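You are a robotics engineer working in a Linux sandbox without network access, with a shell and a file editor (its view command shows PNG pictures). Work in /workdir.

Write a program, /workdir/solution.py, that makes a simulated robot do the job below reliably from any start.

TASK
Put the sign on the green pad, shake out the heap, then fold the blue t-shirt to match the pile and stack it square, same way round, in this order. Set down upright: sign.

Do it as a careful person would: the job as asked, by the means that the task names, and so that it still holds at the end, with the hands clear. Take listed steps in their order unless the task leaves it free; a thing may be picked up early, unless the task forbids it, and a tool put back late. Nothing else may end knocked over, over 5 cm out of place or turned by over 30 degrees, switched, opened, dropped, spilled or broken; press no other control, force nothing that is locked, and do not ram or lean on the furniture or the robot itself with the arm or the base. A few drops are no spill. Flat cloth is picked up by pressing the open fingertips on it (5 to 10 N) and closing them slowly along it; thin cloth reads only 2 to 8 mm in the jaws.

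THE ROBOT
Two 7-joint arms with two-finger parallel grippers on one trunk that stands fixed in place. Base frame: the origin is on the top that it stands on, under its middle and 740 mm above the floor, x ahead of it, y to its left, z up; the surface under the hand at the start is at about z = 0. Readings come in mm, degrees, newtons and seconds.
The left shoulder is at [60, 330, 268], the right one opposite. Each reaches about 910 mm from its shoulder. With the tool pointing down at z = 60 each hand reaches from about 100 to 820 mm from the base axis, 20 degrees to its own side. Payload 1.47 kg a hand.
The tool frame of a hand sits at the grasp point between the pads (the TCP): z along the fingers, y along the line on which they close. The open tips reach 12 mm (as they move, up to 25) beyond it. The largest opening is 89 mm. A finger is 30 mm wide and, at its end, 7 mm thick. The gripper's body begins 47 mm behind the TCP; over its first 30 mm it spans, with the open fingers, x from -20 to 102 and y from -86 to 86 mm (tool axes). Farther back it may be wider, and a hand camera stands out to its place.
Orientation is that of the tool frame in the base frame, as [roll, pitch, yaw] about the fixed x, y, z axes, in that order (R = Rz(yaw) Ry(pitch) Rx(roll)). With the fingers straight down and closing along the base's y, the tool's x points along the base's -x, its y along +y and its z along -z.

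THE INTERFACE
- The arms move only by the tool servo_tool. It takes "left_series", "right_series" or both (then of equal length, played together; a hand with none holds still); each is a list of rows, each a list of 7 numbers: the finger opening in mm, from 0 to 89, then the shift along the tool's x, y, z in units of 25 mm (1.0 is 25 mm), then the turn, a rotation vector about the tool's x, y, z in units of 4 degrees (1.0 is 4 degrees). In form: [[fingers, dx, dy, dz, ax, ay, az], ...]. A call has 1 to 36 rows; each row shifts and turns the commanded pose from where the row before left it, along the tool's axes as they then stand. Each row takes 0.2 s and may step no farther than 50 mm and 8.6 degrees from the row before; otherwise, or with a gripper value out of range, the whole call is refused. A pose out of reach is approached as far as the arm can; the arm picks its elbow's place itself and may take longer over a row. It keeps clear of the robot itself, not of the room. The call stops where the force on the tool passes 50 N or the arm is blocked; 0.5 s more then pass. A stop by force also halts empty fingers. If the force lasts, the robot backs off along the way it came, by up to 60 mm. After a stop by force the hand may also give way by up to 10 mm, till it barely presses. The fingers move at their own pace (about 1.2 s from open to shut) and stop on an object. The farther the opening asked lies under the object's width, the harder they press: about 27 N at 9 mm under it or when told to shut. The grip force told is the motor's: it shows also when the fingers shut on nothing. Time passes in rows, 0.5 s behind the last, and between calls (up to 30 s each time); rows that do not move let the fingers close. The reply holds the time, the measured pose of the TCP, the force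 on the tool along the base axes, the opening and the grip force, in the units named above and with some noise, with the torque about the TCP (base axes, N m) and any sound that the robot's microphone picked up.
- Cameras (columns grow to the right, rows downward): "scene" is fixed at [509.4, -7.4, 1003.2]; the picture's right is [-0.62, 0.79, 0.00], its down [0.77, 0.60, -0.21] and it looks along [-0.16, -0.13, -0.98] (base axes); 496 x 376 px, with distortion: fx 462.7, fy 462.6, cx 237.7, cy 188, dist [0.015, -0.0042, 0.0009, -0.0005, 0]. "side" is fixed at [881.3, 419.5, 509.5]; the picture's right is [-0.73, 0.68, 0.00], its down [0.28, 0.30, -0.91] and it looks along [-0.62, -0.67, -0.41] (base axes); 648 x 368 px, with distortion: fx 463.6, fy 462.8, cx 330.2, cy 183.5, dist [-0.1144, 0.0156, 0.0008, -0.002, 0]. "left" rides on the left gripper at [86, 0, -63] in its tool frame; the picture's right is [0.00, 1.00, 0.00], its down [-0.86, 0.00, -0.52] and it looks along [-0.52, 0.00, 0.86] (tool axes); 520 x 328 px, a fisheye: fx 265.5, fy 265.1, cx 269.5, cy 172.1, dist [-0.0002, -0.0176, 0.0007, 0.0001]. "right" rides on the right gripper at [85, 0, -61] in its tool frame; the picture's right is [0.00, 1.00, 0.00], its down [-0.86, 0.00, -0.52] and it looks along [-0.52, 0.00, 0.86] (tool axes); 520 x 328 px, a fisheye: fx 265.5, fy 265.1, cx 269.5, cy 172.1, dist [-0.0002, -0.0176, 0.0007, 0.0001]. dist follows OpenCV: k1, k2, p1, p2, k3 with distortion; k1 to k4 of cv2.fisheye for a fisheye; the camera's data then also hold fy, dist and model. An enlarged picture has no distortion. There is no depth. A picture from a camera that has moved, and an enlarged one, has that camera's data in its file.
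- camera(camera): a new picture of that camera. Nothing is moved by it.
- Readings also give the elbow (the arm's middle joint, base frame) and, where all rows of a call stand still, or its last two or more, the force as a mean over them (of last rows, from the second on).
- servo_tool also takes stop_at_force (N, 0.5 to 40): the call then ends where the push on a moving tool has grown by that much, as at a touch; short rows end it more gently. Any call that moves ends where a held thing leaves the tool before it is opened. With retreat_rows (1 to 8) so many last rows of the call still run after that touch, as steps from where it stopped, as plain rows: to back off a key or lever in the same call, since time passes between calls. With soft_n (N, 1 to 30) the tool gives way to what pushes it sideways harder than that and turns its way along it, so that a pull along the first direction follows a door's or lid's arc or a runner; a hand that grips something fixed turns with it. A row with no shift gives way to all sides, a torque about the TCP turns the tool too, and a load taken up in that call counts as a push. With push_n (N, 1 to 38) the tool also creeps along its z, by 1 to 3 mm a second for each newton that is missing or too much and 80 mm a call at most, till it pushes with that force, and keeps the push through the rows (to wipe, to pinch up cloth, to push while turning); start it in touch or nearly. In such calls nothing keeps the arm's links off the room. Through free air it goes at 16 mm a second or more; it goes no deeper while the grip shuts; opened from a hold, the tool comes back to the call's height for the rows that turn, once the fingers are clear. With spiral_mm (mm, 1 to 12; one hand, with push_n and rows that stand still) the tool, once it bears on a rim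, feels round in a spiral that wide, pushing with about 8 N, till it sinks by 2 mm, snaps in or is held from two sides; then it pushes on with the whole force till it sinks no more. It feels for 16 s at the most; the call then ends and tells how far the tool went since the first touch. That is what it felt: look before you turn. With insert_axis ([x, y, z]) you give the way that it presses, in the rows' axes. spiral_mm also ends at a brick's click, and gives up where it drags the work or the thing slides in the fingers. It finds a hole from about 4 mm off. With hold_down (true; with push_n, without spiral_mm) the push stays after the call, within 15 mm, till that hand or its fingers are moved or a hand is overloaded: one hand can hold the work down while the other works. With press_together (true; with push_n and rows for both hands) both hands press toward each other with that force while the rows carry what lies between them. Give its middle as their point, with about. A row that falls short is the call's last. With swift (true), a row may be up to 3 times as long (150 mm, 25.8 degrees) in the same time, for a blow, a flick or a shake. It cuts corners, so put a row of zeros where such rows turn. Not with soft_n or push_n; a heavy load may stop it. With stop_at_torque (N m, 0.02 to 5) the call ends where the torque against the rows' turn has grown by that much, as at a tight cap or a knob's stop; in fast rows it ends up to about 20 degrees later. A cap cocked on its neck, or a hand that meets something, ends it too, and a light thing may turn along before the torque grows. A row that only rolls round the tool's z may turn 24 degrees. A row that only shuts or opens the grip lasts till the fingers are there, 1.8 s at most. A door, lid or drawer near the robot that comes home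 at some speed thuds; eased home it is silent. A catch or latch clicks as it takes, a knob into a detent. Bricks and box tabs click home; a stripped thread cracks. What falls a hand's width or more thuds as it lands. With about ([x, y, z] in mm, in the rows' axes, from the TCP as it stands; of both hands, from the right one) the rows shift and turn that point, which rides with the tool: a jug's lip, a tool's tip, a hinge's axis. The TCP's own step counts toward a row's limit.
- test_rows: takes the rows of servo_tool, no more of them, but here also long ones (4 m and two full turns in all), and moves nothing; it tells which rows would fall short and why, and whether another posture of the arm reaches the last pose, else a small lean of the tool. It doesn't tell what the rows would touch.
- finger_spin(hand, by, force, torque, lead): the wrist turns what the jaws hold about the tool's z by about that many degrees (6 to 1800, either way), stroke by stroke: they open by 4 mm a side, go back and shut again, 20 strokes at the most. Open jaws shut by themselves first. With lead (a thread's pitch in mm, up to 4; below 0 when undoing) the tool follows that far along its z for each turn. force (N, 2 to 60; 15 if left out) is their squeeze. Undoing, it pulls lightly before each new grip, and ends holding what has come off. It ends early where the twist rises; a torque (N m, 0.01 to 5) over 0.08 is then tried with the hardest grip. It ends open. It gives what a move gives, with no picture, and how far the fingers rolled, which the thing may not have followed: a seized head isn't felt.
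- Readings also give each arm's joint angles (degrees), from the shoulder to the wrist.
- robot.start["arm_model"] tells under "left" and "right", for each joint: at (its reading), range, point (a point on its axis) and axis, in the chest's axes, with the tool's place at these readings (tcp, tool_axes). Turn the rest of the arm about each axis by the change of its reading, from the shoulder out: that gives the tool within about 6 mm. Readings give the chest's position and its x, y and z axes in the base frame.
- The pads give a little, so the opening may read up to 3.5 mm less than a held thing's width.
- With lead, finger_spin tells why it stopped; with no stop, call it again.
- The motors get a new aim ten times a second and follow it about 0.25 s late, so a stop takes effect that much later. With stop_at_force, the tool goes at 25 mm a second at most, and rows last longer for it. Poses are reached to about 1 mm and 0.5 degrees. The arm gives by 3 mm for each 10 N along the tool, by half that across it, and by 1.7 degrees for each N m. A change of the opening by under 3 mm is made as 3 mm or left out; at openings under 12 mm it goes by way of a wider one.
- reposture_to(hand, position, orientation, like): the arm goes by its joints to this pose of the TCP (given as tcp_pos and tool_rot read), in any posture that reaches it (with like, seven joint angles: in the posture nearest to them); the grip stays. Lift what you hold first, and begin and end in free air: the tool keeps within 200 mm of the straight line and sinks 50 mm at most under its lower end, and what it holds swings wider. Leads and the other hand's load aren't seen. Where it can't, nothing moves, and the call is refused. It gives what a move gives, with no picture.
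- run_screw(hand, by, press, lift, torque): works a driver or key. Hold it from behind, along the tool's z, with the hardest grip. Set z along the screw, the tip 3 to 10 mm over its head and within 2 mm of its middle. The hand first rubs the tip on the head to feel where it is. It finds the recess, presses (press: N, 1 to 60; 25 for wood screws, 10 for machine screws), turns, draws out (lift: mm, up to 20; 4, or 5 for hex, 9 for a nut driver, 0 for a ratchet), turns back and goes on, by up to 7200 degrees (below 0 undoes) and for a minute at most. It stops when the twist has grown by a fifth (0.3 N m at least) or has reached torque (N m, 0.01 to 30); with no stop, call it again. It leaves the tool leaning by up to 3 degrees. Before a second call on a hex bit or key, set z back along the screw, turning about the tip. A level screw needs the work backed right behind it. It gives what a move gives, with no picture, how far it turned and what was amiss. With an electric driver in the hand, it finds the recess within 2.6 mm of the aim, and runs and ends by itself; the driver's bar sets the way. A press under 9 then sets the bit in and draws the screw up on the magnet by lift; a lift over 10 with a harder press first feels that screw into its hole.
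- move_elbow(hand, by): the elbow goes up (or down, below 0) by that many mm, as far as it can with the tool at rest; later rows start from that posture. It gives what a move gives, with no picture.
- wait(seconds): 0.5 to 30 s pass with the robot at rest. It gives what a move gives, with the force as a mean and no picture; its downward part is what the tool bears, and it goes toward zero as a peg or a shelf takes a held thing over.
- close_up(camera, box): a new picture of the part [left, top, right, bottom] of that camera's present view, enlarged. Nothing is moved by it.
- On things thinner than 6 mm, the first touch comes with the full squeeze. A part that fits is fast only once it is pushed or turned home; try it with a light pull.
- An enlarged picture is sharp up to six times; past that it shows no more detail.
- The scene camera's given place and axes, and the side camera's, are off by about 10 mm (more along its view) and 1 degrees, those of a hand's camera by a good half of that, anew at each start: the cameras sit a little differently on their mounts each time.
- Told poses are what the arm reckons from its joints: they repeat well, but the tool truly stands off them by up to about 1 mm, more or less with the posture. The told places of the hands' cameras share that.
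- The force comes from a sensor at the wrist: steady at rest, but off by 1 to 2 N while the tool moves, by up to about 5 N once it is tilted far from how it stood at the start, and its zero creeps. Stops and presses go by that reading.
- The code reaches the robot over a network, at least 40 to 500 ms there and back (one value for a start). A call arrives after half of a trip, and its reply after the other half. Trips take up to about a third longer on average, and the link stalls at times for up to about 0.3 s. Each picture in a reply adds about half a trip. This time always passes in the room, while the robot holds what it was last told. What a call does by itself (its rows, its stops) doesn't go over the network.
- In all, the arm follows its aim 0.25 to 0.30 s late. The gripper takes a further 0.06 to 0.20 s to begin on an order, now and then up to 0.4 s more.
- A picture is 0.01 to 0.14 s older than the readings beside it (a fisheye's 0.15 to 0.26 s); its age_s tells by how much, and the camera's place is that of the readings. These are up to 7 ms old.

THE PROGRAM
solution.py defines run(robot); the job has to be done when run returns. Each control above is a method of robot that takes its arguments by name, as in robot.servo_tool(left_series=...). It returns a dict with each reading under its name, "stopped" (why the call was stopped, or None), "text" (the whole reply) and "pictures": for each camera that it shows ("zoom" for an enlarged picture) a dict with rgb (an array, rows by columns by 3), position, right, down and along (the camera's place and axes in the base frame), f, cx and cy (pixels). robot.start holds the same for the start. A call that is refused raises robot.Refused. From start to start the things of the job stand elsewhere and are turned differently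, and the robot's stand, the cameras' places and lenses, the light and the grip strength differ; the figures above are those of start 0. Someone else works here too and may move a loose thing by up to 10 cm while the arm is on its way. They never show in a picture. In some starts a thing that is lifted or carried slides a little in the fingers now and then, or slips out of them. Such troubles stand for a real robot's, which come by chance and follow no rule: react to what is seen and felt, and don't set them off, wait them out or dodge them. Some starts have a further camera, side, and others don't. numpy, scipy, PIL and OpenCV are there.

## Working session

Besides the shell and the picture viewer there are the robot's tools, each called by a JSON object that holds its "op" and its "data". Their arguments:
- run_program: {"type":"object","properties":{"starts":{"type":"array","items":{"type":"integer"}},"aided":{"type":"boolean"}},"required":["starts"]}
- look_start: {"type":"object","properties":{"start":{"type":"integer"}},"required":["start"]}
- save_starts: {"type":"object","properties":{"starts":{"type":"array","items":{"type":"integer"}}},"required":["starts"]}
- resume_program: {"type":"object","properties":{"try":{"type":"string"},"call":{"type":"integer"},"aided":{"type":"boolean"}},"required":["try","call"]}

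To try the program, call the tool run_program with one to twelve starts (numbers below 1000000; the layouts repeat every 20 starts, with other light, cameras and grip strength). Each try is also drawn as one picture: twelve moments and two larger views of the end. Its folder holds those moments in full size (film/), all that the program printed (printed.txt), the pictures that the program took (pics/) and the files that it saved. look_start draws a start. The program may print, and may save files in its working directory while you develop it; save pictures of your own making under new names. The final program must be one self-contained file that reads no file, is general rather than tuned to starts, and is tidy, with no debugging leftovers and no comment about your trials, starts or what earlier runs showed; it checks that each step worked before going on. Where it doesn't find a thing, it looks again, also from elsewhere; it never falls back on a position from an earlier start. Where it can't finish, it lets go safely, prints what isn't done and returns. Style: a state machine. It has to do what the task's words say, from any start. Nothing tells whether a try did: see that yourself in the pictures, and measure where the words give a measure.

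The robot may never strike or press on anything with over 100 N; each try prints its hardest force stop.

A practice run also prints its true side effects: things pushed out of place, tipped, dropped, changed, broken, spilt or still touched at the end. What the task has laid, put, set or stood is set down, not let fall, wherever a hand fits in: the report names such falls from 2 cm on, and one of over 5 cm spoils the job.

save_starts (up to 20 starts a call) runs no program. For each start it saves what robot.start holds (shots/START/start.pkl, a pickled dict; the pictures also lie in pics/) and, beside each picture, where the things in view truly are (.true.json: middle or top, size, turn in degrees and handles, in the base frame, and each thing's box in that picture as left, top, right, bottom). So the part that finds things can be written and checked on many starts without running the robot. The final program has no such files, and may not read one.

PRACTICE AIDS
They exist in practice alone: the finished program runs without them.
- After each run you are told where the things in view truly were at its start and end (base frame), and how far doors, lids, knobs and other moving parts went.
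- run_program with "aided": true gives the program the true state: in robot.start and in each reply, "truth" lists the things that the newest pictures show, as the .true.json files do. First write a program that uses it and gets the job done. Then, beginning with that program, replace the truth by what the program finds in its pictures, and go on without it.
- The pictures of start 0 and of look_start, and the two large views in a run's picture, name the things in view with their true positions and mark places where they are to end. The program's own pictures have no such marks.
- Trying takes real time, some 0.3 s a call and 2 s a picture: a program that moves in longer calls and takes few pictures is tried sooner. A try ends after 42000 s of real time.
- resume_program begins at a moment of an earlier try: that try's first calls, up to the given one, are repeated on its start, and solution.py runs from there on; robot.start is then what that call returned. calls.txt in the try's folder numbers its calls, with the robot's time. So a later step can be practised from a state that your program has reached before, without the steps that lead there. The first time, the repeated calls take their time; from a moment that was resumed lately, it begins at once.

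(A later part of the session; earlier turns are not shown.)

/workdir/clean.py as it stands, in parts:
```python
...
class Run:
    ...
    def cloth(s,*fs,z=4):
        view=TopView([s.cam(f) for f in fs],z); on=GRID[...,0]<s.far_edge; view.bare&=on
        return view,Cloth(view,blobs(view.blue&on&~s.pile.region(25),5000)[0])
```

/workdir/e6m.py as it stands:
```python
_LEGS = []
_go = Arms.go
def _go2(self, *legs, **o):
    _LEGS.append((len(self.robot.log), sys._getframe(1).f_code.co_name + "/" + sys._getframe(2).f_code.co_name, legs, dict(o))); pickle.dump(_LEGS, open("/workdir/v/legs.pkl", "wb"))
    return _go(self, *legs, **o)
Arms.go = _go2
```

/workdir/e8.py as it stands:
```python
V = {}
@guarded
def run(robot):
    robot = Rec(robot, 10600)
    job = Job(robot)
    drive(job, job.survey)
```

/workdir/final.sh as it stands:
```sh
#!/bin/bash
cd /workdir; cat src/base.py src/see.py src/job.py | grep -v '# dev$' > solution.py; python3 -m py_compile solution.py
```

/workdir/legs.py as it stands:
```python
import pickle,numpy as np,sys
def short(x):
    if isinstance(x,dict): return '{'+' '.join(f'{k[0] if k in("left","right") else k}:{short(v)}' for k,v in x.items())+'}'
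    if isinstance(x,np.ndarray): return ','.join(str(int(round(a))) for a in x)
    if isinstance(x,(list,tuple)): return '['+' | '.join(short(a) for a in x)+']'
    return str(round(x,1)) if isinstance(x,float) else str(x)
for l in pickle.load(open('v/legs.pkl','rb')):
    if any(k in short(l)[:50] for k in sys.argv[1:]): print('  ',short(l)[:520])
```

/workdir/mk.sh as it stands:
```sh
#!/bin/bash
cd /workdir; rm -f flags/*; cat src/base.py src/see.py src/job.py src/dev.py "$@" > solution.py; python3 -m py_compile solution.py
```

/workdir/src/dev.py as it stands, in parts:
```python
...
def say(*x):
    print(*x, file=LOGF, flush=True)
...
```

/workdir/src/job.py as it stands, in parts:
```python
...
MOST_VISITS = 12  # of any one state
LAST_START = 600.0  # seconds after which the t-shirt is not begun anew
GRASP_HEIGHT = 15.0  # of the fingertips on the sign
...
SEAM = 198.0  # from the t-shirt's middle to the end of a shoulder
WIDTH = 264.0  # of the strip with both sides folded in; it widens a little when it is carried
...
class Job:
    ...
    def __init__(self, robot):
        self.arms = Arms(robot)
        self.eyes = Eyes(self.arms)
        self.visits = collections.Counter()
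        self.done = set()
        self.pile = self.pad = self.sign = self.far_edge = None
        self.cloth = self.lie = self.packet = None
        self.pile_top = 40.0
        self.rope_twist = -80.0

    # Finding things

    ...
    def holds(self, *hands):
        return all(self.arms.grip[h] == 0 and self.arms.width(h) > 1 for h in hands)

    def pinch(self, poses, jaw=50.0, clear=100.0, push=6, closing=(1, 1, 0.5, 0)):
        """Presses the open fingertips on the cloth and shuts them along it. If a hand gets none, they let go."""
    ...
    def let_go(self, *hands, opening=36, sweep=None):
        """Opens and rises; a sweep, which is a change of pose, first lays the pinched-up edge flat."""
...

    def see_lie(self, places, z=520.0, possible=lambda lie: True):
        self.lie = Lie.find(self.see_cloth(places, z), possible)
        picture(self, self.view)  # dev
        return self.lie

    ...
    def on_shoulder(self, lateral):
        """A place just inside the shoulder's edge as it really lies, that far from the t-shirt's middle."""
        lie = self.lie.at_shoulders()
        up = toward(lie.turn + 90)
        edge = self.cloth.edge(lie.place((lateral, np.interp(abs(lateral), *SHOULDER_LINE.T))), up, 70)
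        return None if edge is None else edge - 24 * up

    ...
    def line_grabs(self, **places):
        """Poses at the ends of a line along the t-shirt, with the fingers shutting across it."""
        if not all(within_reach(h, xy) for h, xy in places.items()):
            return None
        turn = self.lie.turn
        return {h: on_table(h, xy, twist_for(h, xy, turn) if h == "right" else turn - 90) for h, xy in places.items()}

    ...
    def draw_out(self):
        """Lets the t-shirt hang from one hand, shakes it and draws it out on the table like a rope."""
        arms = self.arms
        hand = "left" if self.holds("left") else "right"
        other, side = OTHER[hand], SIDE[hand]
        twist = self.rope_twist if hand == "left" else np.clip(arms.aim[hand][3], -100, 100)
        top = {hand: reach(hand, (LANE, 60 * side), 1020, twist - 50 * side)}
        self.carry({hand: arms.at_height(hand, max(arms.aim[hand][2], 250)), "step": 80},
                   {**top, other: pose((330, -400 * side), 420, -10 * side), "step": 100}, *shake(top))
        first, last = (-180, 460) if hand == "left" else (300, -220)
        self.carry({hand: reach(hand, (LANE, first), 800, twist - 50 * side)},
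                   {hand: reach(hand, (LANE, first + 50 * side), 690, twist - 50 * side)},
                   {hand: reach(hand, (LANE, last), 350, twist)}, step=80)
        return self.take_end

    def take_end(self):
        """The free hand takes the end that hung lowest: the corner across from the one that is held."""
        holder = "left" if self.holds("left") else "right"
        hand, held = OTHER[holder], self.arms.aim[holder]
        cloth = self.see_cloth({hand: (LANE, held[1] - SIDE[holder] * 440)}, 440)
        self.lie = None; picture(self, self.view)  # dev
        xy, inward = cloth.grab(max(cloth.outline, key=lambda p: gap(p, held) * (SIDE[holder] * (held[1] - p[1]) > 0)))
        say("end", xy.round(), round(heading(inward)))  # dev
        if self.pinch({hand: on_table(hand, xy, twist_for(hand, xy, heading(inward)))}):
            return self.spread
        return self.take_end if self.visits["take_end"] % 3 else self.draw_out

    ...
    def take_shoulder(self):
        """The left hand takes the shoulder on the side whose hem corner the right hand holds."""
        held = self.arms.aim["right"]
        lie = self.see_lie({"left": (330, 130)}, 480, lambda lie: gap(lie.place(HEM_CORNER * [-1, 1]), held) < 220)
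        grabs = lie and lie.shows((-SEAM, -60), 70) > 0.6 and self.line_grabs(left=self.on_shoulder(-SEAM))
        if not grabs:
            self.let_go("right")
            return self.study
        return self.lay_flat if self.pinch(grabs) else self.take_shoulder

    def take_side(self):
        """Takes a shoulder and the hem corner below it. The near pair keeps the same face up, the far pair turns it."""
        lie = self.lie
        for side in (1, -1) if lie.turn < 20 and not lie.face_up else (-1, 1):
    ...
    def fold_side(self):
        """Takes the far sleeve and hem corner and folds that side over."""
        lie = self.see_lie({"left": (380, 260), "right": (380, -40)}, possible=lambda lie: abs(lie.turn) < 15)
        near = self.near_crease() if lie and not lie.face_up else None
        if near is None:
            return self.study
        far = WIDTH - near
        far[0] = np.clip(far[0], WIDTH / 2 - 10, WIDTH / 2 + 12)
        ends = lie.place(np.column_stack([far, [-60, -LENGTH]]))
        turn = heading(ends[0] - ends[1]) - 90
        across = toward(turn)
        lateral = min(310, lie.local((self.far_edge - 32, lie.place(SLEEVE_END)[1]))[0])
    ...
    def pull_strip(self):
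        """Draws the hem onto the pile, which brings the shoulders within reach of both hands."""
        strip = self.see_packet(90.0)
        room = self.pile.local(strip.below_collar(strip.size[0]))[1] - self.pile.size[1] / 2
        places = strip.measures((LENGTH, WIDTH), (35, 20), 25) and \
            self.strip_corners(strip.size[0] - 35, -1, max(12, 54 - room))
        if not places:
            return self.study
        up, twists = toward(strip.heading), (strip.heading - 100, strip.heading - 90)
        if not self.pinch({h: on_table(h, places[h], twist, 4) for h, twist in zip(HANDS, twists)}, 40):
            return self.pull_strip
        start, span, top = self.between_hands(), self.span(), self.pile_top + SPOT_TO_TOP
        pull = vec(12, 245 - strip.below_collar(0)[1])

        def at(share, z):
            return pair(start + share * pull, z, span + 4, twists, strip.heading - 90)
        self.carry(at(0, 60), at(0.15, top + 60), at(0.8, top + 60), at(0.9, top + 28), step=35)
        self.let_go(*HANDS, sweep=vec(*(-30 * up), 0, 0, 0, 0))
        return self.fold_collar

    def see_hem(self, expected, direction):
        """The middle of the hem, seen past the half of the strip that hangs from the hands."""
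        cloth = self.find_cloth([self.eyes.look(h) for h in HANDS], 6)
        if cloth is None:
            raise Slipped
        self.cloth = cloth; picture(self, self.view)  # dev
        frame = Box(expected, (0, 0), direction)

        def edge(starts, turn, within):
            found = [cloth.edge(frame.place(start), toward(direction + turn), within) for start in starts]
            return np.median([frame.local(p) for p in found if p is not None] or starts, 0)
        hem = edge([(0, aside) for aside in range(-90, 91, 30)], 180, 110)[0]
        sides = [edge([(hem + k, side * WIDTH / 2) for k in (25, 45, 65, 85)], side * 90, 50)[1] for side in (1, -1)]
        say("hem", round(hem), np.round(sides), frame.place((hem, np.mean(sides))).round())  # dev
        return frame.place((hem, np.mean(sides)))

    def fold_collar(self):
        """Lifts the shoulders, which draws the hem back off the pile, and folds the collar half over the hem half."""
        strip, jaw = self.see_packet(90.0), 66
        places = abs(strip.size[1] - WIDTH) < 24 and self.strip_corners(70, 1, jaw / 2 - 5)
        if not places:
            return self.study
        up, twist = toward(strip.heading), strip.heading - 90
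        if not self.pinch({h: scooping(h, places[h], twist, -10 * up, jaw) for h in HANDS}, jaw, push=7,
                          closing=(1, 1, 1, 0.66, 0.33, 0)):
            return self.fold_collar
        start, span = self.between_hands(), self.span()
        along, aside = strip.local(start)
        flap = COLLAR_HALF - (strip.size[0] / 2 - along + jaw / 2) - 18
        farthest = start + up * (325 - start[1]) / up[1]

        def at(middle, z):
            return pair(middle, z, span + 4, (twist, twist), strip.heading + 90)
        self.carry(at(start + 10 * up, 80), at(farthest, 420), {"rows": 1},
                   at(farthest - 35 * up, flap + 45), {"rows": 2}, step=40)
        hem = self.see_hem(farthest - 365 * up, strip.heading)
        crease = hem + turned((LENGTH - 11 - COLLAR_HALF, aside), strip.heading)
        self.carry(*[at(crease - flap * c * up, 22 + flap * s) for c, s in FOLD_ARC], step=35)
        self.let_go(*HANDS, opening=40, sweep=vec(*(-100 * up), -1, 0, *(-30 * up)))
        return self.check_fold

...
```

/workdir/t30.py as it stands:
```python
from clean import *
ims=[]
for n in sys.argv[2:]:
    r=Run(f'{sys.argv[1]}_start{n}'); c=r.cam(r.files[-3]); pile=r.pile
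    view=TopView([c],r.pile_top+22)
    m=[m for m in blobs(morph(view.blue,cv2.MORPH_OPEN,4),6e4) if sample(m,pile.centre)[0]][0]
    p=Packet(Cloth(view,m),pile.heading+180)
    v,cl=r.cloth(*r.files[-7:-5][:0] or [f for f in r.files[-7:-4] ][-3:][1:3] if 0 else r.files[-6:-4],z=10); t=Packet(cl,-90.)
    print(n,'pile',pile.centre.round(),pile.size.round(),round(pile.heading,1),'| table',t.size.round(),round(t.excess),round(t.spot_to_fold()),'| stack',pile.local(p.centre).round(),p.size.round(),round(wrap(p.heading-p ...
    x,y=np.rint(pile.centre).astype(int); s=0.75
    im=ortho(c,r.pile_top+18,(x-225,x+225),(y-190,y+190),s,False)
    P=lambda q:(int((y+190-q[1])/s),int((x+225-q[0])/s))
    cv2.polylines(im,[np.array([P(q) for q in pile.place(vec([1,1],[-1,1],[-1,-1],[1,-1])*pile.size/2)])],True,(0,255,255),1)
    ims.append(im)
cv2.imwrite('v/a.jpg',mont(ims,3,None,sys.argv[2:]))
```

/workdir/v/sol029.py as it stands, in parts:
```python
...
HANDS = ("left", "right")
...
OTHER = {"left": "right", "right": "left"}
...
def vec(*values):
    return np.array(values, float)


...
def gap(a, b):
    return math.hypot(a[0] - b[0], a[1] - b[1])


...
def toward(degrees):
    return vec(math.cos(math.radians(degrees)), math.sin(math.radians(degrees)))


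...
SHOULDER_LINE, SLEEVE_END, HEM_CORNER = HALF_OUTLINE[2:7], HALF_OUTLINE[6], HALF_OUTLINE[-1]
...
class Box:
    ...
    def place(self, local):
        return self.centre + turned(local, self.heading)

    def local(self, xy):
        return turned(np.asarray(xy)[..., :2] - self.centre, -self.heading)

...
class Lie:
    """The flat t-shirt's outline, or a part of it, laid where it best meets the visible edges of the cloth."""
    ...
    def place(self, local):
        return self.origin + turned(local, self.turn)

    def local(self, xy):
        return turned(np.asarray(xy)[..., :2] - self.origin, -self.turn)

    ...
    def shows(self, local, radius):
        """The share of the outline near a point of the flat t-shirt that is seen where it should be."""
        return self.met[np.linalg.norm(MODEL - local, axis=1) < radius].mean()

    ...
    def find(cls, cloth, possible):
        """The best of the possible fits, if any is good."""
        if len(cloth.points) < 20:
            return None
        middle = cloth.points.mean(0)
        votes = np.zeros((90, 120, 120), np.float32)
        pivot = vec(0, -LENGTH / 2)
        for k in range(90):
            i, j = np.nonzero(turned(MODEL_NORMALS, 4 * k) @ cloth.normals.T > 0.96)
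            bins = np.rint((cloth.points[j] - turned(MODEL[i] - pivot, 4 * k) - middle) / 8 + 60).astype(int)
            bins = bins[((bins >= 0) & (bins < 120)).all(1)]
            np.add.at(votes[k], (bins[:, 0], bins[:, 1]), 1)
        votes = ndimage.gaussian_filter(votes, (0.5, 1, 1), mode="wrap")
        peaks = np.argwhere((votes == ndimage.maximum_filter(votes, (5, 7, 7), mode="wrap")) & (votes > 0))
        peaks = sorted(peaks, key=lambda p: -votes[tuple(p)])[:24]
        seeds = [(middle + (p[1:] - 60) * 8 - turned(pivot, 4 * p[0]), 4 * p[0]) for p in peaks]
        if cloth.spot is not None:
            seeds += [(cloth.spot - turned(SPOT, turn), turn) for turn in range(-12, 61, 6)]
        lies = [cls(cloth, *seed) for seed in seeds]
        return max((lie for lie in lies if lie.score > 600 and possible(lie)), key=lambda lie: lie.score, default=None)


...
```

```bash
cd /workdir; python3 - <<'E'
p='src/job.py'; s=open(p).read()
def rep(a,b):
    global s
    assert s.count(a)==1,a
    s=s.replace(a,b)
rep('''        self.let_go(*HANDS, sweep=vec(*(-30 * up), 0, 0, 0, 0))
''','''        self.let_go(*HANDS, opening=42, sweep=vec(*(-72 * up), 0, 0, *(-10 * up)))
''')
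rep('''        """Draws the hem onto the pile, which brings the shoulders within reach of both hands."""''',
'''        """Draws the hem onto the pile, which brings the shoulders within reach of both hands.
        The hands leave well beyond the hem, so that no cloth stays on a leaning finger."""''')
rep('''        """The middle of the hem, seen past the half of the strip that hangs from the hands."""''',
'''        """The middle of the hem, seen past the half of the strip that hangs from the hands. It has to lie straight."""''')
a=s.index('        def edge(starts, turn, within):'); b=s.index('    def fold_collar(self):')
s=s[:a]+'''        def edge(starts, turn, within, least):
            found = [cloth.edge(frame.place(start), toward(direction + turn), within) for start in starts]
            found = [frame.local(p) for p in found if p is not None]
            if len(found) < least:
                raise Slipped
            return np.array(found)
        hems = edge([(0, aside) for aside in range(-90, 91, 30)], 180, 110, 6)[:, 0]
        hem = np.median(hems)
        left, right = (np.median(edge([(hem + k, side * WIDTH / 2) for k in (25, 45, 65, 85)], side * 90, 60, 2)[:, 1])
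                       for side in (1, -1))
        say("hem", round(hem), round(left), round(right))  # dev
        if np.ptp(hems) > 30 or abs(left - right - WIDTH) > 35:
            raise Slipped
        return frame.place((hem, (left + right) / 2))

'''+s[b:]
rep('''        self.rope_twist = -80.0
''','''        self.rope_twist = -80.0
        self.hung_by = "left"
''')
rep('''        hand = "left" if self.holds("left") else "right"
        other, side''','''        hand = self.hung_by = "left" if self.holds("left") else "right"
        other, side''')
rep('''        holder = "left" if self.holds("left") else "right"
        hand, held = OTHER[holder], self.arms.aim[holder]
''','''        holder = self.hung_by
        hand, held = OTHER[holder], self.arms.aim[holder]
''')
rep('''        """The left hand takes the shoulder on the side whose hem corner the right hand holds."""''',
'''        """The left hand takes the shoulder on the side whose hem corner the right hand holds.
        If none shows, the t-shirt is hung from that corner, for the left hand to find a better hold."""''')
rep('''        lie = self.see_lie({"left": (330, 130)}, 480, lambda lie: gap(lie.place(HEM_CORNER * [-1, 1]), held) < 220)
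        grabs = lie and lie.shows((-SEAM, -60), 70) > 0.6 and self.line_grabs(left=self.on_shoulder(-SEAM))
        if not grabs:
            self.let_go("right")
            return self.study
        return self.lay_flat if self.pinch(grabs) else self.take_shoulder
''','''        lie = self.see_lie({"left": (330, 130)}, 480,
                           lambda lie: lie.score > 470 and gap(lie.place(HEM_CORNER * [-1, 1]), held) < 220)
        grabs = lie and lie.shows((-SEAM, -60), 70) > 0.6 and self.line_grabs(left=self.on_shoulder(-SEAM))
        if grabs:
            return self.lay_flat if self.pinch(grabs) else self.take_shoulder
        if self.hung_by == "left":
            return self.draw_out
        self.let_go("right")
        return self.study
''')
rep('possible=lambda lie: True):','possible=lambda lie: lie.score > 600):')
rep('possible=lambda lie: abs(lie.turn) < 15)','\n                           possible=lambda lie: lie.score > 600 and abs(lie.turn) < 15)')
s=s.replace('(380, -40)}, \n','(380, -40)},\n')
rep('LAST_START = 600.0','LAST_START = 780.0')
open(p,'w').write(s)
p='src/see.py'; s=open(p).read()
rep('''        return max((lie for lie in lies if lie.score > 600 and possible(lie)), key=lambda lie: lie.score, default=None)''','''        return max(filter(possible, lies), key=lambda lie: lie.score, default=None)''')
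rep('"""The best of the possible fits, if any is good."""','"""The best of the possible fits, if there is any."""')
open(p,'w').write(s)
E
cat > e9.py <<'E'
_find = Lie.find.__func__
_n = [0]
def _f(cls, cloth, possible):
    if sys._getframe(2).f_code.co_name == "take_shoulder":
        _n[0] += 1
        if _n[0] == 1: return None
    return _find(cls, cloth, possible)
Lie.find = classmethod(_f)
E
./mk.sh e8.py e6m.py; timeout 100 python3 mock.py 13 | tail -2 | head -1; python3 legs.py let_go/pull_strip; grep -n "hem \|out of reach\|short" /tmp/m/start13/log.txt | head -5
./mk.sh e8.py e6m.py e9.py; timeout 100 python3 mock.py 13 | tail -4; python3 legs.py draw_out take_end /spread | tail -14; grep -n "^==" /tmp/m/start13/log.txt | tr '\n' ' '; cp v/sol029.py solution.py; grep -ln "draw_out" runs/*/log.txt 2>/dev/null | wc -l
```

```text
All done.
   [81 | let_go/pull_strip | [{grip:{l:42 r:42} rows:3} | {l:455,-399,74,-11,15,-31 r:258,-395,74,-1,0,-3 step:22} | {l:454,-464,74,-11,15,-38 r:257,-460,74,-1,0,-10 step:22} | {l:454,-464,164,-11,27,-54 r:257,-460,164,-1,0,0}] | {}]
59:   #53 cloth area 151608 ink 6140 lie [400. 329.] turn 46.0 score 1165 stray 0 up True neck 1.00 hem 0.00 seam 1.00 cov 0.582
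71:   #62 cloth area 287880 ink 6160 lie [418. 439.] turn 1.8 score 1307 stray 0 up True neck 1.00 hem 1.00 seam 0.67 cov 1.000
82:   #70 cloth area 252920 ink 0 lie [331. 437.] turn -0.0 score 1363 stray 0 up False neck 1.00 hem 0.86 seam 0.06 cov 1.000
107:hem 17 128 -136
All done.
mock end t 251 true fix {'left': [0.82, -1.39, 0.43, 0.28, 5.27, 1.54], 'right': [0.82, 0.01, -0.23, 2.32, 1.73, -1.43]}
   [42 | carry/draw_out | [{l:463,150,250,-88,0,0 step:80} | {l:420,60,1020,-130,93,-70 r:330,-400,420,-10,0,0 step:100} | {rows:1} | {l:420,60,890,-130,93,-70 step:140} | {l:420,60,1020,-130,93,-70 step:140} | {l:420,60,890,-130,93,-70 step:140} | {l:420,60,1020,-130,93,-70 step:140} | {rows:2}] | {}]
   [43 | carry/draw_out | [{l:420,-180,800,-130,46,-65} | {l:420,-130,690,-130,33,-43} | {l:420,460,350,-80,0,0}] | {step:80}]
   [46 | pinch/take_end | [{r:394,-40,104,-16,0,0 grip:{r:50.0} step:100} | {rows:1} | {r:394,-40,22,-16,0,0 step:42} | {r:394,-40,4,-16,0,0 step:9.5}] | {}]
   [47 | pinch/take_end | [{grip:{r:50.0}} | {grip:{r:50.0}} | {grip:{r:25.0}} | {grip:{r:0.0}}] | {push_n:6}]
   [48 | carry/spread | [{l:420,460,350,-80,0,0 r:394,-40,250,-16,0,0} | {l:430,275,365,-80,8,-44 r:430,-55,935,-16,74,55} | {rows:1} | {r:430,-55,805,-16,74,55 step:140} | {r:430,-55,935,-16,74,55 step:140} | {r:430,-55,805,-16,74,55 step:140} | {r:430,-55,935,-16,74,55 step:140} | {rows:2} | {l:450,444,680,-80,36,11 r:450,-224,680,-16,37,10}] | {step:110}]
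   [50 | carry/spread | [{rows:1} | {l:450,527,550,-80,36,18 r:450,-307,550,-16,36,2 step:140} | {l:450,527,680,-80,36,18 r:450,-307,680,-16,36,2 step:140} | {l:450,527,550,-80,36,18 r:450,-307,550,-16,36,2 step:140} | {l:450,527,680,-80,36,18 r:450,-307,680,-16,36,2 step:140} | {rows:2} | {l:205,574,540,-80,0,0 r:205,-250,540,-16,0,0} | {l:200,574,480,-80,0,0 r:200,-250,480,-16,0,0} | {l:300,574,405,-80,0,0 r:300,-250,405,-16,0,0} | {l:609,567,120,-80,0,0 r:609,-242,120,-16,0,0} | {l:614,562,25,-80,0,0 r:614,-238,25,
   [51 | let_go/spread | [{grip:{l:36} rows:3} | {l:614,562,115,-80,0,0}] | {}]
   [54 | carry/draw_out | [{r:614,-238,250,-16,0,0 step:80} | {r:420,-60,1020,34,93,70 l:330,400,420,10,0,0 step:100} | {rows:1} | {r:420,-60,890,34,93,70 step:140} | {r:420,-60,1020,34,93,70 step:140} | {r:420,-60,890,34,93,70 step:140} | {r:420,-60,1020,34,93,70 step:140} | {rows:2}] | {}]
   [55 | carry/draw_out | [{r:420,300,800,34,55,96} | {r:420,250,690,34,35,56} | {r:420,-220,350,-16,0,0}] | {step:80}]
   [58 | pinch/take_end | [{l:637,429,104,-40,0,0 grip:{l:50.0} step:100} | {rows:1} | {l:637,429,22,-40,0,0 step:42} | {l:637,429,4,-40,0,0 step:9.5}] | {}]
   [59 | pinch/take_end | [{grip:{l:50.0}} | {grip:{l:50.0}} | {grip:{l:25.0}} | {grip:{l:0.0}}] | {push_n:6}]
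   [60 | carry/spread | [{l:637,429,250,-40,0,0 r:420,-220,350,-16,0,0} | {l:430,314,296,-40,8,-44 r:430,-94,1004,-16,91,58} | {rows:1} | {r:430,-94,874,-16,91,58 step:140} | {r:430,-94,1004,-16,91,58 step:140} | {r:430,-94,874,-16,91,58 step:140} | {r:430,-94,1004,-16,91,58 step:140} | {rows:2} | {l:450,523,680,-40,36,18 r:450,-303,680,-16,36,2}] | {step:110}]
   [62 | carry/spread | [{rows:1} | {l:450,606,550,-40,34,24 r:450,-386,550,-16,36,-5 step:140} | {l:450,606,680,-40,34,24 r:450,-386,680,-16,36,-5 step:140} | {l:450,606,550,-40,34,24 r:450,-386,550,-16,36,-5 step:140} | {l:450,606,680,-40,34,24 r:450,-386,680,-16,36,-5 step:140} | {rows:2} | {l:205,733,540,-40,3,9 r:205,-250,540,-16,0,0} | {l:200,733,480,-40,0,0 r:200,-250,480,-16,0,0} | {l:300,733,405,-40,0,0 r:300,-250,405,-16,0,0} | {l:609,725,120,-40,0,0 r:609,-242,120,-16,0,0} | {l:614,720,25,-40,0,0 r:614,-238
   [63 | let_go/spread | [{grip:{l:36} rows:3} | {l:614,720,115,-40,0,0}] | {}]
1:== survey 1 13:== fetch_sign 1 22:== place_sign 1 26:== check_sign 1 31:== study 1 35:== take_tip 1 41:== draw_out 1 44:== take_end 1 50:== spread 1 56:== take_shoulder 1 59:== draw_out 2 62:== take_end 2 68:== spread 2 74:== take_shoulder 2 79:== study 2 83:== turn_over 1 90:== fold_side 1 100:== pull_strip 1 109:== fold_collar 1 121:== check_fold 1 125:== stack 1 135:== smooth 1 140:== check_stack 1 144:== check_sign 2 148:== finish 1 61
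```

```bash
cd /workdir; cat mock.py | head -90
```

```text
"""kinematic mock with a crude renderer and a scripted cloth"""
import sys,os,pickle,json,shutil,numpy as np,cv2
from scipy.spatial.transform import Rotation as Ro
st=int(sys.argv[1]); shutil.rmtree(f'/tmp/m/start{st}',ignore_errors=True); os.makedirs(f'/tmp/m/start{st}'); os.chdir(f'/tmp/m/start{st}')
G={}; exec(open(sys.argv[2] if len(sys.argv)>2 else '/workdir/solution.py').read(),G)
S=pickle.load(open(f'/workdir/shots/{st%20}/start.pkl','rb'))
tr={}
for f in ('scene','side','right'):
    for t in json.load(open(f'/workdir/shots/{st%20}/pics/000_{f}.true.json'))['things']: tr.setdefault(t['name'],t)
turned,vec,OUT=G['turned'],G['vec'],G['OUTLINE']; L=G['LENGTH']
rng=np.random.default_rng(st)
def rect(c,s,yaw): return np.array(c[:2])+turned(vec([1,1],[-1,1],[-1,-1],[1,-1])*s[:2]/2,yaw)
def layer(items):
    im=np.zeros((2000,1400,4),np.uint8)
    for poly,col in items:
        if len(poly)==3 and np.isscalar(poly[0]): cv2.circle(im,(int(poly[0]+300),int(poly[1]+1100)),int(poly[2]),(*col,255),-1)
        else: cv2.fillPoly(im,[np.rint(np.asarray(poly)+[300,1100]).astype(np.int32)],(*col,255))
    return im
BLUE=(52,78,118)
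def clip(poly,n,d):
    out=[]
    for p,q in zip(poly,np.roll(poly,-1,0)):
        a,b=p@n-d,q@n-d
        if a<=0: out.append(p)
        if a*b<0: out.append(p+(q-p)*a/(a-b))
    return np.array(out)
def shirt(poly,o,t):
    P=lambda q:o+turned(q,t); c=P(vec(0,-240))
    return [(P(poly),BLUE),(P(vec([-60,-160],[60,-160],[60,-185],[-60,-185])),(200,200,195)),((*c,46),(200,200,195)),((*c,38),BLUE),((*c,17),(225,130,40))]
class R:
    Refused=ValueError; start=S
    def __init__(s):
        s.p={h:np.array(S[h+'_tcp_pos']) for h in('left','right')}; s.R={h:Ro.from_euler('xyz',S[h+'_tool_rot'],degrees=True).as_matrix() for h in s.p}; s.t=0
        s.w={h:89. for h in s.p}; s.stage=0; s.held=False; s.sign=[np.array(tr['sign']['centre'][:2]),tr['sign']['yaw'],0]; s.mount={}; s.rays={}
        for h in s.p:
            c=G['Camera'](S['pictures'][h]); s.mount[h]=(s.R[h].T@(c.pos-s.p[h]),c.axes@s.R[h],rng.normal(size=6)*[.45,.45,.45,4,4,4])
            v,u=np.indices(c.rgb.shape[:2]); u=(u-c.c[0])/c.f[0]; v=(v-c.c[1])/c.f[1]; r=np.hypot(u,v)+1e-9; t=r.copy(); k=c.dist
            for _ in range(8): t=r/np.polyval([k[3],k[2],k[1],k[0],1],t*t)
            s.rays[h]=np.stack([u/r*np.sin(t),v/r*np.sin(t),np.cos(t)],-1)
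    def tip(s,h): return s.p[h]+25*s.R[h][:,2]
    def rep(s,txt=''):
        r=dict(S); r.pop('pictures'); r['text']=txt; r['time']=round(s.t,1); r['stopped']=None
        for h in s.p:
            r[h+'_tcp_pos']=s.p[h].tolist(); r[h+'_tool_rot']=Ro.from_matrix(s.R[h]).as_euler('xyz',degrees=True).tolist()
            r[h+'_gripper_width']=25.5 if s.held and h=='right' else max(s.w[h],4.); r[h+'_grasp_force']=25 if r[h+'_gripper_width']>s.w[h] else 0
        return r
    def servo_tool(s,swift=False,**k):
        txt=''; assert not (swift and 'push_n' in k)
        for h in s.p:
            rows=k.get(h+'_series') or []
            assert len(rows)<=36
            for x in rows:
                m=3 if swift else 1
                assert np.linalg.norm(x[1:4])*25<=50*m and np.linalg.norm(x[4:])*4<=8.6*m and 0<=x[0]<=89,(x,swift)
                s.p[h]=s.p[h]+s.R[h]@np.array(x[1:4])*25; s.R[h]=s.R[h]@Ro.from_rotvec(np.array(x[4:])*4,degrees=True).as_matrix(); s.w[h]=x[0]
                z=s.R[h][:,2]; w=s.p[h]-247*z-G['SHOULDER'][h]; al=w@z; d=np.hypot(al,np.linalg.norm(w-al*z)-76)
                if d>640: txt+=f'{h} reach {d:.0f} {s.tip(h).round()} '
                if s.tip(h)[2]<-.5: txt+=f'reach BELOW {h} '
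                if h=='right':
                    if s.held and x[0]>26: s.held=False; s.sign=[s.tip(h)[:2],G['heading'](s.R[h][:,0]),6]
                    elif x[0]<25 and np.linalg.norm(s.tip(h)-[*s.sign[0],18])<12: s.held=True
            if rows: n=len(rows)
        if 'push_n' in k: s.stage+=1; s.t+=2
        s.t+=n*.2+.9
        return s.rep(txt)
    def scene(s):
        p=tr.get('folded tour t-shirt',dict(centre=[375,-426,35],yaw=91)); pad=tr['green pad']; o=np.array(p['centre'][:2])+turned(vec(0,186),p['yaw'])
        folded=lambda:clip(clip(clip(OUT,vec(1,0),143),vec(-1,0),143),vec(0,-1),372)
        st=s.stage; O=vec(420-20*(st>3),440)
        if st==0: cloth=[((386,15,105),BLUE),(rect((450,110),vec(110,70),50),BLUE)]
        elif st==1: cloth=[(vec([380,-60],[410,-60],[470,150],[470,450],[330,450],[330,30],[370,20]),BLUE)]
        elif st==2: cloth=shirt(clip(OUT,G['unit']((504,-598)),G['unit']((504,-598))@vec(363,-168)+10),vec(400,330),46)
        elif st==3: cloth=shirt(clip(OUT,vec(-1,0),215),O,0)
        elif st==4: cloth=shirt(clip(OUT,vec(-1,0),132),vec(330,437),0)[:1]
        elif st==5: cloth=shirt(clip(clip(OUT,vec(-1,0),132),vec(1,0),132),vec(356,437),-1)[:1]
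        elif st==6: cloth=shirt(clip(clip(OUT,vec(-1,0),132),vec(1,0),132),vec(352,245),-1)[:1]
        elif st==7 and s.w['left']==0: cloth=[(rect((352,125),vec(264,300),-1),BLUE)]
        elif st==7: cloth=shirt(clip(clip(clip(OUT,vec(-1,0),132),vec(1,0),132),vec(0,-1),372),vec(350,-170),179)
        else: cloth=[]
        if st in(3,4): cloth[0]=(clip(cloth[0][0],vec(1,0),662),BLUE)
        sg=[] if s.held else [(s.sign[2]+z,layer([(rect(s.sign[0],vec(80,26),s.sign[1]),(190,55,50))])) for z in(0,10,20,30,40)]
        out=[(0,layer([(vec([-140,-900],[655,-900],[655,510],[-140,510]),(200,165,108))])),(3,layer(cloth)),(6,layer([(rect(pad['top'],vec(130,56),pad['yaw']),(85,130,95))])),
             *sg,(20,layer(shirt(folded(),o+[-6,8],p['yaw']-2))),(37,layer(shirt(folded(),o,p['yaw'])))]
        if st>7: out.append((55,layer(shirt(folded(),o+[4,-3],p['yaw']))))
        return sorted(out,key=lambda x:x[0])
    def camera(s,camera):
        s.t+=.2; pic=dict(S['pictures'][camera])
        if camera in s.p:
            o,ax,f=s.mount[camera]; pic['position']=s.p[camera]+s.R[camera]@o; pic['right'],pic['down'],pic['along']=ax@s.R[camera].T
            c=G['Camera'](pic,f); d=s.rays[camera]@c.axes; im=np.full(d.shape,(140,140,135),np.float32)
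```

```bash
cd /workdir; ./mk.sh e8.py e6m.py; timeout 100 python3 mock.py 13 | tail -2 | head -1; grep -o "[a-z]* reach [0-9]* \[[^]]*\]" /tmp/m/start13/log.txt | sort | uniq | head -8; ./final.sh; cp solution.py v/final030.py; sed -i 's/^LAST_START = 780.0/LAST_START = 420.0/' solution.py; cp solution.py v/sol030.py; (timeout 100 python3 mock.py 13 | tail -2 | head -1); diff v/sol029.py solution.py; awk 'length>122' solution.py | wc -l
```

```text
All done.
left reach 652 [ 454. -464.   74.]
All done.
447c447
<         """The best of the possible fits, if any is good."""
---
>         """The best of the possible fits, if there is any."""
465c465
<         return max((lie for lie in lies if lie.score > 600 and possible(lie)), key=lambda lie: lie.score, default=None)
---
>         return max(filter(possible, lies), key=lambda lie: lie.score, default=None)
576c576
< LAST_START = 600.0  # seconds after which the t-shirt is not begun anew
---
> LAST_START = 420.0  # seconds after which the t-shirt is not begun anew
638a639
>         self.hung_by = "left"
822c823
<     def see_lie(self, places, z=520.0, possible=lambda lie: True):
---
>     def see_lie(self, places, z=520.0, possible=lambda lie: lie.score > 600):
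890c891
<         hand = "left" if self.holds("left") else "right"
---
>         hand = self.hung_by = "left" if self.holds("left") else "right"
904c905
<         holder = "left" if self.holds("left") else "right"
---
>         holder = self.hung_by
934c935,936
<         """The left hand takes the shoulder on the side whose hem corner the right hand holds."""
---
>         """The left hand takes the shoulder on the side whose hem corner the right hand holds.
>         If none shows, the t-shirt is hung from that corner, for the left hand to find a better hold."""
936c938,939
<         lie = self.see_lie({"left": (330, 130)}, 480, lambda lie: gap(lie.place(HEM_CORNER * [-1, 1]), held) < 220)
---
>         lie = self.see_lie({"left": (330, 130)}, 480,
>                            lambda lie: lie.score > 470 and gap(lie.place(HEM_CORNER * [-1, 1]), held) < 220)
938,941c941,946
<         if not grabs:
<             self.let_go("right")
<             return self.study
<         return self.lay_flat if self.pinch(grabs) else self.take_shoulder
---
>         if grabs:
>             return self.lay_flat if self.pinch(grabs) else self.take_shoulder
>         if self.hung_by == "left":
>             return self.draw_out
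>         self.let_go("right")
>         return self.study
1004c1009,1010
<         lie = self.see_lie({"left": (380, 260), "right": (380, -40)}, possible=lambda lie: abs(lie.turn) < 15)
---
>         lie = self.see_lie({"left": (380, 260), "right": (380, -40)},
>                            possible=lambda lie: lie.score > 600 and abs(lie.turn) < 15)
1046c1052,1053
<         """Draws the hem onto the pile, which brings the shoulders within reach of both hands."""
---
>         """Draws the hem onto the pile, which brings the shoulders within reach of both hands.
>         The hands leave well beyond the hem, so that no cloth stays on a leaning finger."""
1062c1069
<         self.let_go(*HANDS, sweep=vec(*(-30 * up), 0, 0, 0, 0))
---
>         self.let_go(*HANDS, opening=42, sweep=vec(*(-72 * up), 0, 0, *(-10 * up)))
1066c1073
<         """The middle of the hem, seen past the half of the strip that hangs from the hands."""
---
>         """The middle of the hem, seen past the half of the strip that hangs from the hands. It has to lie straight."""
1072c1079
<         def edge(starts, turn, within):
---
>         def edge(starts, turn, within, least):
1074,1077c1081,1091
<             return np.median([frame.local(p) for p in found if p is not None] or starts, 0)
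<         hem = edge([(0, aside) for aside in range(-90, 91, 30)], 180, 110)[0]
<         sides = [edge([(hem + k, side * WIDTH / 2) for k in (25, 45, 65, 85)], side * 90, 50)[1] for side in (1, -1)]
<         return frame.place((hem, np.mean(sides)))
---
>             found = [frame.local(p) for p in found if p is not None]
>             if len(found) < least:
>                 raise Slipped
>             return np.array(found)
>         hems = edge([(0, aside) for aside in range(-90, 91, 30)], 180, 110, 6)[:, 0]
>         hem = np.median(hems)
>         left, right = (np.median(edge([(hem + k, side * WIDTH / 2) for k in (25, 45, 65, 85)], side * 90, 60, 2)[:, 1])
>                        for side in (1, -1))
>         if np.ptp(hems) > 30 or abs(left - right - WIDTH) > 35:
>             raise Slipped
>         return frame.place((hem, (left + right) / 2))
0
```

```bash
cd /workdir; sed -i 's/sweep=vec(\*(-72 \* up), 0, 0, \*(-10 \* up))/sweep=vec(*(-66 * up), 3, 0, *(-13 * up))/' src/job.py; ./mk.sh e8.py e6m.py; timeout 100 python3 mock.py 13 | tail -2 | head -1; grep -o "[a-z]* reach [0-9]* \[[^]]*\]" /tmp/m/start13/log.txt | sort | uniq | head -8; ./final.sh; cp solution.py v/final030.py; sed -i 's/^LAST_START = 780.0/LAST_START = 420.0/' solution.py; cp solution.py v/sol030.py; (timeout 100 python3 mock.py 13 | tail -2 | head -1); grep -n "66 \* up\|^LAST_START" solution.py; grep -nE "\b(say|peek|picture|flag)\(|V\[|# dev|truth|open\(" solution.py
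```

```text
All done.
left reach 641 [ 454. -458.   77.]
All done.
576:LAST_START = 420.0  # seconds after which the t-shirt is not begun anew
1069:        self.let_go(*HANDS, opening=42, sweep=vec(*(-66 * up), 3, 0, *(-13 * up)))
```

{"op": "run_program", "data": {"starts": [116,119,120,123,124,132]}}

```text
start 116: the program ran to its end; ended at 266 s after 118 calls; force stops 0; side effects: none; picture: runs/030_start116/film.png
truly, at the start (base frame, mm): sign middle [590.0, -192.0, 20.0], turned 89.0 degrees; green pad top [585.0, -348.0, 6.0], turned 90.0 degrees; blue tour t-shirt middle [374.0, 45.0, 41.0], its own corners (two of the hem, then the upper outer ends) [[279.0, 32.0, 9.0], [382.0, 67.0, 1.0], [288.0, -62.0, 8.0], [299.0, 109.0, 1.0]], the middle of its top edge [480.0, 11.0, 4.0], 12% lying open; folded tour t-shirt middle [375.0, -426.0, 35.0], turned 91.0 degrees; folded tour t-shirt middle [369.0, -418.0, 15.0], turned 89.0 degrees; shirt board middle [410.0, -420.0, 3.0], turned 90.0 degrees
truly, at the end (base frame, mm): sign middle [594.0, -346.0, 26.0], turned 90.0 degrees; green pad top [585.0, -348.0, 6.0], turned 90.0 degrees; blue tour t-shirt middle [401.0, -421.0, 58.0], its own corners (two of the hem, then the upper outer ends) [[314.0, -462.0, 52.0], [315.0, -376.0, 57.0], [379.0, -435.0, 51.0], [344.0, -480.0, 55.0]], the middle of its top edge [246.0, -420.0, 47.0], 30% lying open; folded tour t-shirt middle [375.0, -425.0, 35.0], turned 91.0 degrees; folded tour t-shirt middle [369.0, -418.0, 15.0], turned 89.0 degrees
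All done.

start 119: the program ran to its end; ended at 287 s after 117 calls; force stops 0; side effects: none; picture: runs/030_start119/film.png
truly, at the start (base frame, mm): sign middle [563.0, -145.0, 20.0], turned 103.0 degrees; green pad top [585.0, -348.0, 6.0], turned 90.0 degrees; blue tour t-shirt middle [374.0, 45.0, 41.0], its own corners (two of the hem, then the upper outer ends) [[279.0, 32.0, 9.0], [382.0, 67.0, 1.0], [288.0, -62.0, 8.0], [299.0, 109.0, 1.0]], the middle of its top edge [480.0, 11.0, 4.0], 12% lying open; folded tour t-shirt middle [375.0, -426.0, 35.0], turned 91.0 degrees; folded tour t-shirt middle [369.0, -418.0, 15.0], turned 89.0 degrees; shirt board middle [410.0, -420.0, 3.0], turned 90.0 degrees; patch plug middle [352.0, -616.0, 11.0], turned 90.0 degrees
truly, at the end (base frame, mm): sign middle [594.0, -347.0, 26.0], turned 90.0 degrees; green pad top [585.0, -348.0, 6.0], turned 90.0 degrees; blue tour t-shirt middle [397.0, -415.0, 59.0], its own corners (two of the hem, then the upper outer ends) [[284.0, -454.0, 55.0], [305.0, -399.0, 64.0], [403.0, -395.0, 52.0], [332.0, -467.0, 54.0]], the middle of its top edge [224.0, -426.0, 48.0], 28% lying open; folded tour t-shirt middle [375.0, -425.0, 35.0], turned 91.0 degrees; folded tour t-shirt middle [369.0, -418.0, 15.0], turned 89.0 degrees
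All done.

start 120: the program ran to its end; ended at 270 s after 117 calls; force stops 0; side effects: none; picture: runs/030_start120/film.png
truly, at the start (base frame, mm): sign middle [574.0, -145.0, 20.0], turned 106.0 degrees; green pad top [589.0, -345.0, 6.0], turned 88.0 degrees; blue tour t-shirt middle [386.0, 15.0, 41.0], its own corners (two of the hem, then the upper outer ends) [[481.0, 28.0, 9.0], [378.0, -7.0, 1.0], [472.0, 122.0, 8.0], [461.0, -49.0, 1.0]], the middle of its top edge [280.0, 50.0, 4.0], 12% lying open; folded tour t-shirt middle [376.0, -416.0, 35.0], turned 89.0 degrees; folded tour t-shirt middle [371.0, -406.0, 15.0], turned 87.0 degrees; shirt board middle [411.0, -411.0, 3.0], turned 88.0 degrees
truly, at the end (base frame, mm): sign middle [598.0, -345.0, 26.0], turned 90.0 degrees; green pad top [589.0, -345.0, 6.0], turned 88.0 degrees; blue tour t-shirt middle [398.0, -409.0, 59.0], its own corners (two of the hem, then the upper outer ends) [[290.0, -452.0, 54.0], [314.0, -391.0, 62.0], [396.0, -406.0, 51.0], [344.0, -475.0, 54.0]], the middle of its top edge [224.0, -412.0, 48.0], 29% lying open; folded tour t-shirt middle [376.0, -416.0, 35.0], turned 89.0 degrees; folded tour t-shirt middle [371.0, -406.0, 15.0], turned 87.0 degrees
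All done.

start 123: the program ran to its end; ended at 295 s after 118 calls; force stops 0; side effects: none; picture: runs/030_start123/film.png
truly, at the start (base frame, mm): sign middle [600.0, -146.0, 20.0], turned 58.0 degrees; green pad top [585.0, -348.0, 6.0], turned 90.0 degrees; blue tour t-shirt middle [374.0, 45.0, 41.0], its own corners (two of the hem, then the upper outer ends) [[279.0, 32.0, 9.0], [382.0, 67.0, 1.0], [288.0, -62.0, 8.0], [299.0, 109.0, 1.0]], the middle of its top edge [480.0, 11.0, 4.0], 12% lying open; folded tour t-shirt middle [375.0, -426.0, 35.0], turned 91.0 degrees; folded tour t-shirt middle [369.0, -418.0, 15.0], turned 89.0 degrees; shirt board middle [410.0, -420.0, 3.0], turned 90.0 degrees
truly, at the end (base frame, mm): sign middle [592.0, -348.0, 26.0], turned 90.0 degrees; green pad top [585.0, -348.0, 6.0], turned 90.0 degrees; blue tour t-shirt middle [395.0, -418.0, 59.0], its own corners (two of the hem, then the upper outer ends) [[286.0, -469.0, 48.0], [313.0, -384.0, 58.0], [352.0, -372.0, 57.0], [330.0, -462.0, 51.0]], the middle of its top edge [237.0, -433.0, 47.0], 29% lying open; folded tour t-shirt middle [375.0, -426.0, 35.0], turned 91.0 degrees; folded tour t-shirt middle [369.0, -418.0, 15.0], turned 89.0 degrees
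truly, parts that move: brown shipping carton back wall turns from 90 (shut) to 0 (open) degrees: 178 at the start, 178 to 178 on the way, 178 at the end; brown shipping carton back top flap turns from 90 (shut) to 0 (open) degrees: 0 at the start, 0 to 0 on the way, 0 at the end; brown shipping carton left wall turns from 90 (shut) to 0 (open) degrees: 2 at the start, 2 to 2 on the way, 2 at the end; brown shipping carton left top flap turns from 90 (shut) to 0 (open) degrees: 0 at the start, 0 to 0 on the way, 0 at the end
All done.

start 124: the program ran to its end; ended at 269 s after 119 calls; force stops 0; side effects: none; picture: runs/030_start124/film.png
truly, at the start (base frame, mm): sign middle [597.0, -135.0, 20.0], turned 98.0 degrees; green pad top [585.0, -336.0, 6.0], turned 91.0 degrees; blue tour t-shirt middle [386.0, 15.0, 41.0], its own corners (two of the hem, then the upper outer ends) [[481.0, 28.0, 9.0], [378.0, -7.0, 1.0], [472.0, 122.0, 8.0], [461.0, -49.0, 1.0]], the middle of its top edge [280.0, 50.0, 4.0], 12% lying open; folded tour t-shirt middle [376.0, -417.0, 35.0], turned 92.0 degrees; folded tour t-shirt middle [371.0, -411.0, 15.0], turned 90.0 degrees; shirt board middle [411.0, -411.0, 3.0], turned 91.0 degrees
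truly, at the end (base frame, mm): sign middle [594.0, -335.0, 26.0], turned 92.0 degrees; green pad top [585.0, -336.0, 6.0], turned 91.0 degrees; blue tour t-shirt middle [398.0, -412.0, 59.0], its own corners (two of the hem, then the upper outer ends) [[295.0, -455.0, 53.0], [304.0, -390.0, 58.0], [350.0, -374.0, 55.0], [340.0, -510.0, 57.0]], the middle of its top edge [209.0, -416.0, 47.0], 29% lying open; folded tour t-shirt middle [376.0, -417.0, 35.0], turned 92.0 degrees; folded tour t-shirt middle [371.0, -411.0, 15.0], turned 90.0 degrees
truly, parts that move: brown shipping carton back wall turns from 90 (shut) to 0 (open) degrees: 178 at the start, 178 to 178 on the way, 178 at the end; brown shipping carton left top flap turns from 90 (shut) to 0 (open) degrees: 0 at the start, 0 to 0 on the way, 0 at the end; brown shipping carton left wall turns from 90 (shut) to 0 (open) degrees: 2 at the start, 2 to 2 on the way, 2 at the end
All done.

start 132: the program ran to its end; ended at 436 s after 166 calls; force stops 0; side effects: none; picture: runs/030_start132/film.png
truly, at the start (base frame, mm): sign middle [595.0, -184.0, 20.0], turned 99.0 degrees; green pad top [597.0, -335.0, 6.0], turned 92.0 degrees; blue tour t-shirt middle [386.0, 15.0, 41.0], its own corners (two of the hem, then the upper outer ends) [[481.0, 28.0, 9.0], [378.0, -7.0, 1.0], [472.0, 122.0, 8.0], [461.0, -49.0, 1.0]], the middle of its top edge [280.0, 50.0, 4.0], 12% lying open; folded tour t-shirt middle [390.0, -420.0, 35.0], turned 93.0 degrees; folded tour t-shirt middle [385.0, -415.0, 15.0], turned 91.0 degrees; shirt board middle [425.0, -413.0, 3.0], turned 92.0 degrees
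truly, at the end (base frame, mm): sign middle [606.0, -333.0, 26.0], turned 92.0 degrees; green pad top [597.0, -335.0, 6.0], turned 92.0 degrees; blue tour t-shirt middle [407.0, -414.0, 58.0], its own corners (two of the hem, then the upper outer ends) [[301.0, -451.0, 52.0], [307.0, -391.0, 56.0], [399.0, -404.0, 50.0], [349.0, -490.0, 54.0]], the middle of its top edge [244.0, -421.0, 47.0], 28% lying open; folded tour t-shirt middle [390.0, -420.0, 35.0], turned 93.0 degrees; folded tour t-shirt middle [385.0, -415.0, 15.0], turned 91.0 degrees
All done.
```

```bash
cd /workdir; python3 t30.py 030 116 119 120 123 124 132; ls runs/030_start132/pics | grep png | tail -n +22 | tr '\n' ' ' | sed 's/.png//g'; for r in runs/029_start110 runs/029_start111; do echo; ls $r/pics | grep png | tail -n +19 | tr '\n' ' ' | sed 's/.png//g'; done
```

```text
116 pile [ 381. -426.] [362. 288.] 0.0 | table [382. 287.] 7 154 | stack [ 6. -0.] [367. 297.] 2.8 7 spot [26.  0.] fold -1
119 pile [ 381. -424.] [362. 288.] 0.0 | table [369. 269.] 5 141 | stack [-2.  3.] [371. 276.] 1.0 8 spot [27.  9.] fold -12
120 pile [ 383. -414.] [362. 288.] 0.0 | table [382. 268.] 3 153 | stack [-6. -1.] [381. 275.] -1.2 5 spot [20.  4.] fold -8
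123 pile [ 379. -428.] [366. 288.] 0.0 | table [387. 274.] 5 148 | stack [-1.  2.] [375. 284.] 0.6 6 spot [24.  0.] fold -11
124 pile [ 381. -416.] [364. 286.] 0.4 | table [378. 266.] 5 148 | stack [-2.  2.] [377. 276.] -0.8 7 spot [34.  6.] fold 0
132 pile [ 394. -419.] [365. 289.] 1.4 | table [379. 268.] 6 142 | stack [-2.  3.] [371. 279.] 0.6 6 spot [30.  2.] fold -10
042_right 045_left 046_right 058_right 069_left 080_left 081_right 091_left 092_right 096_left 097_right 107_left 108_right 119_right 129_left 140_left 141_right 149_left 150_right 158_left 159_right 166_left 167_right 173_left 174_right 178_left 179_right 183_right 198_right 200_right 202_right 
026_right 029_right 035_right 037_right 040_right 050_right 053_right 055_left 056_right 068_right 079_left 090_left 091_right 100_left 101_right 111_left 112_right 120_left 121_right 126_left 127_right 132_left 133_right 137_right 152_right 155_right 157_right 
027_right 030_right 041_right 043_right 046_left 047_right 059_right 070_left 081_left 082_right 093_left 094_right 105_left 106_right 113_left 114_right 120_left 121_right 126_left 127_right 131_right 146_right 149_right 151_right 
```

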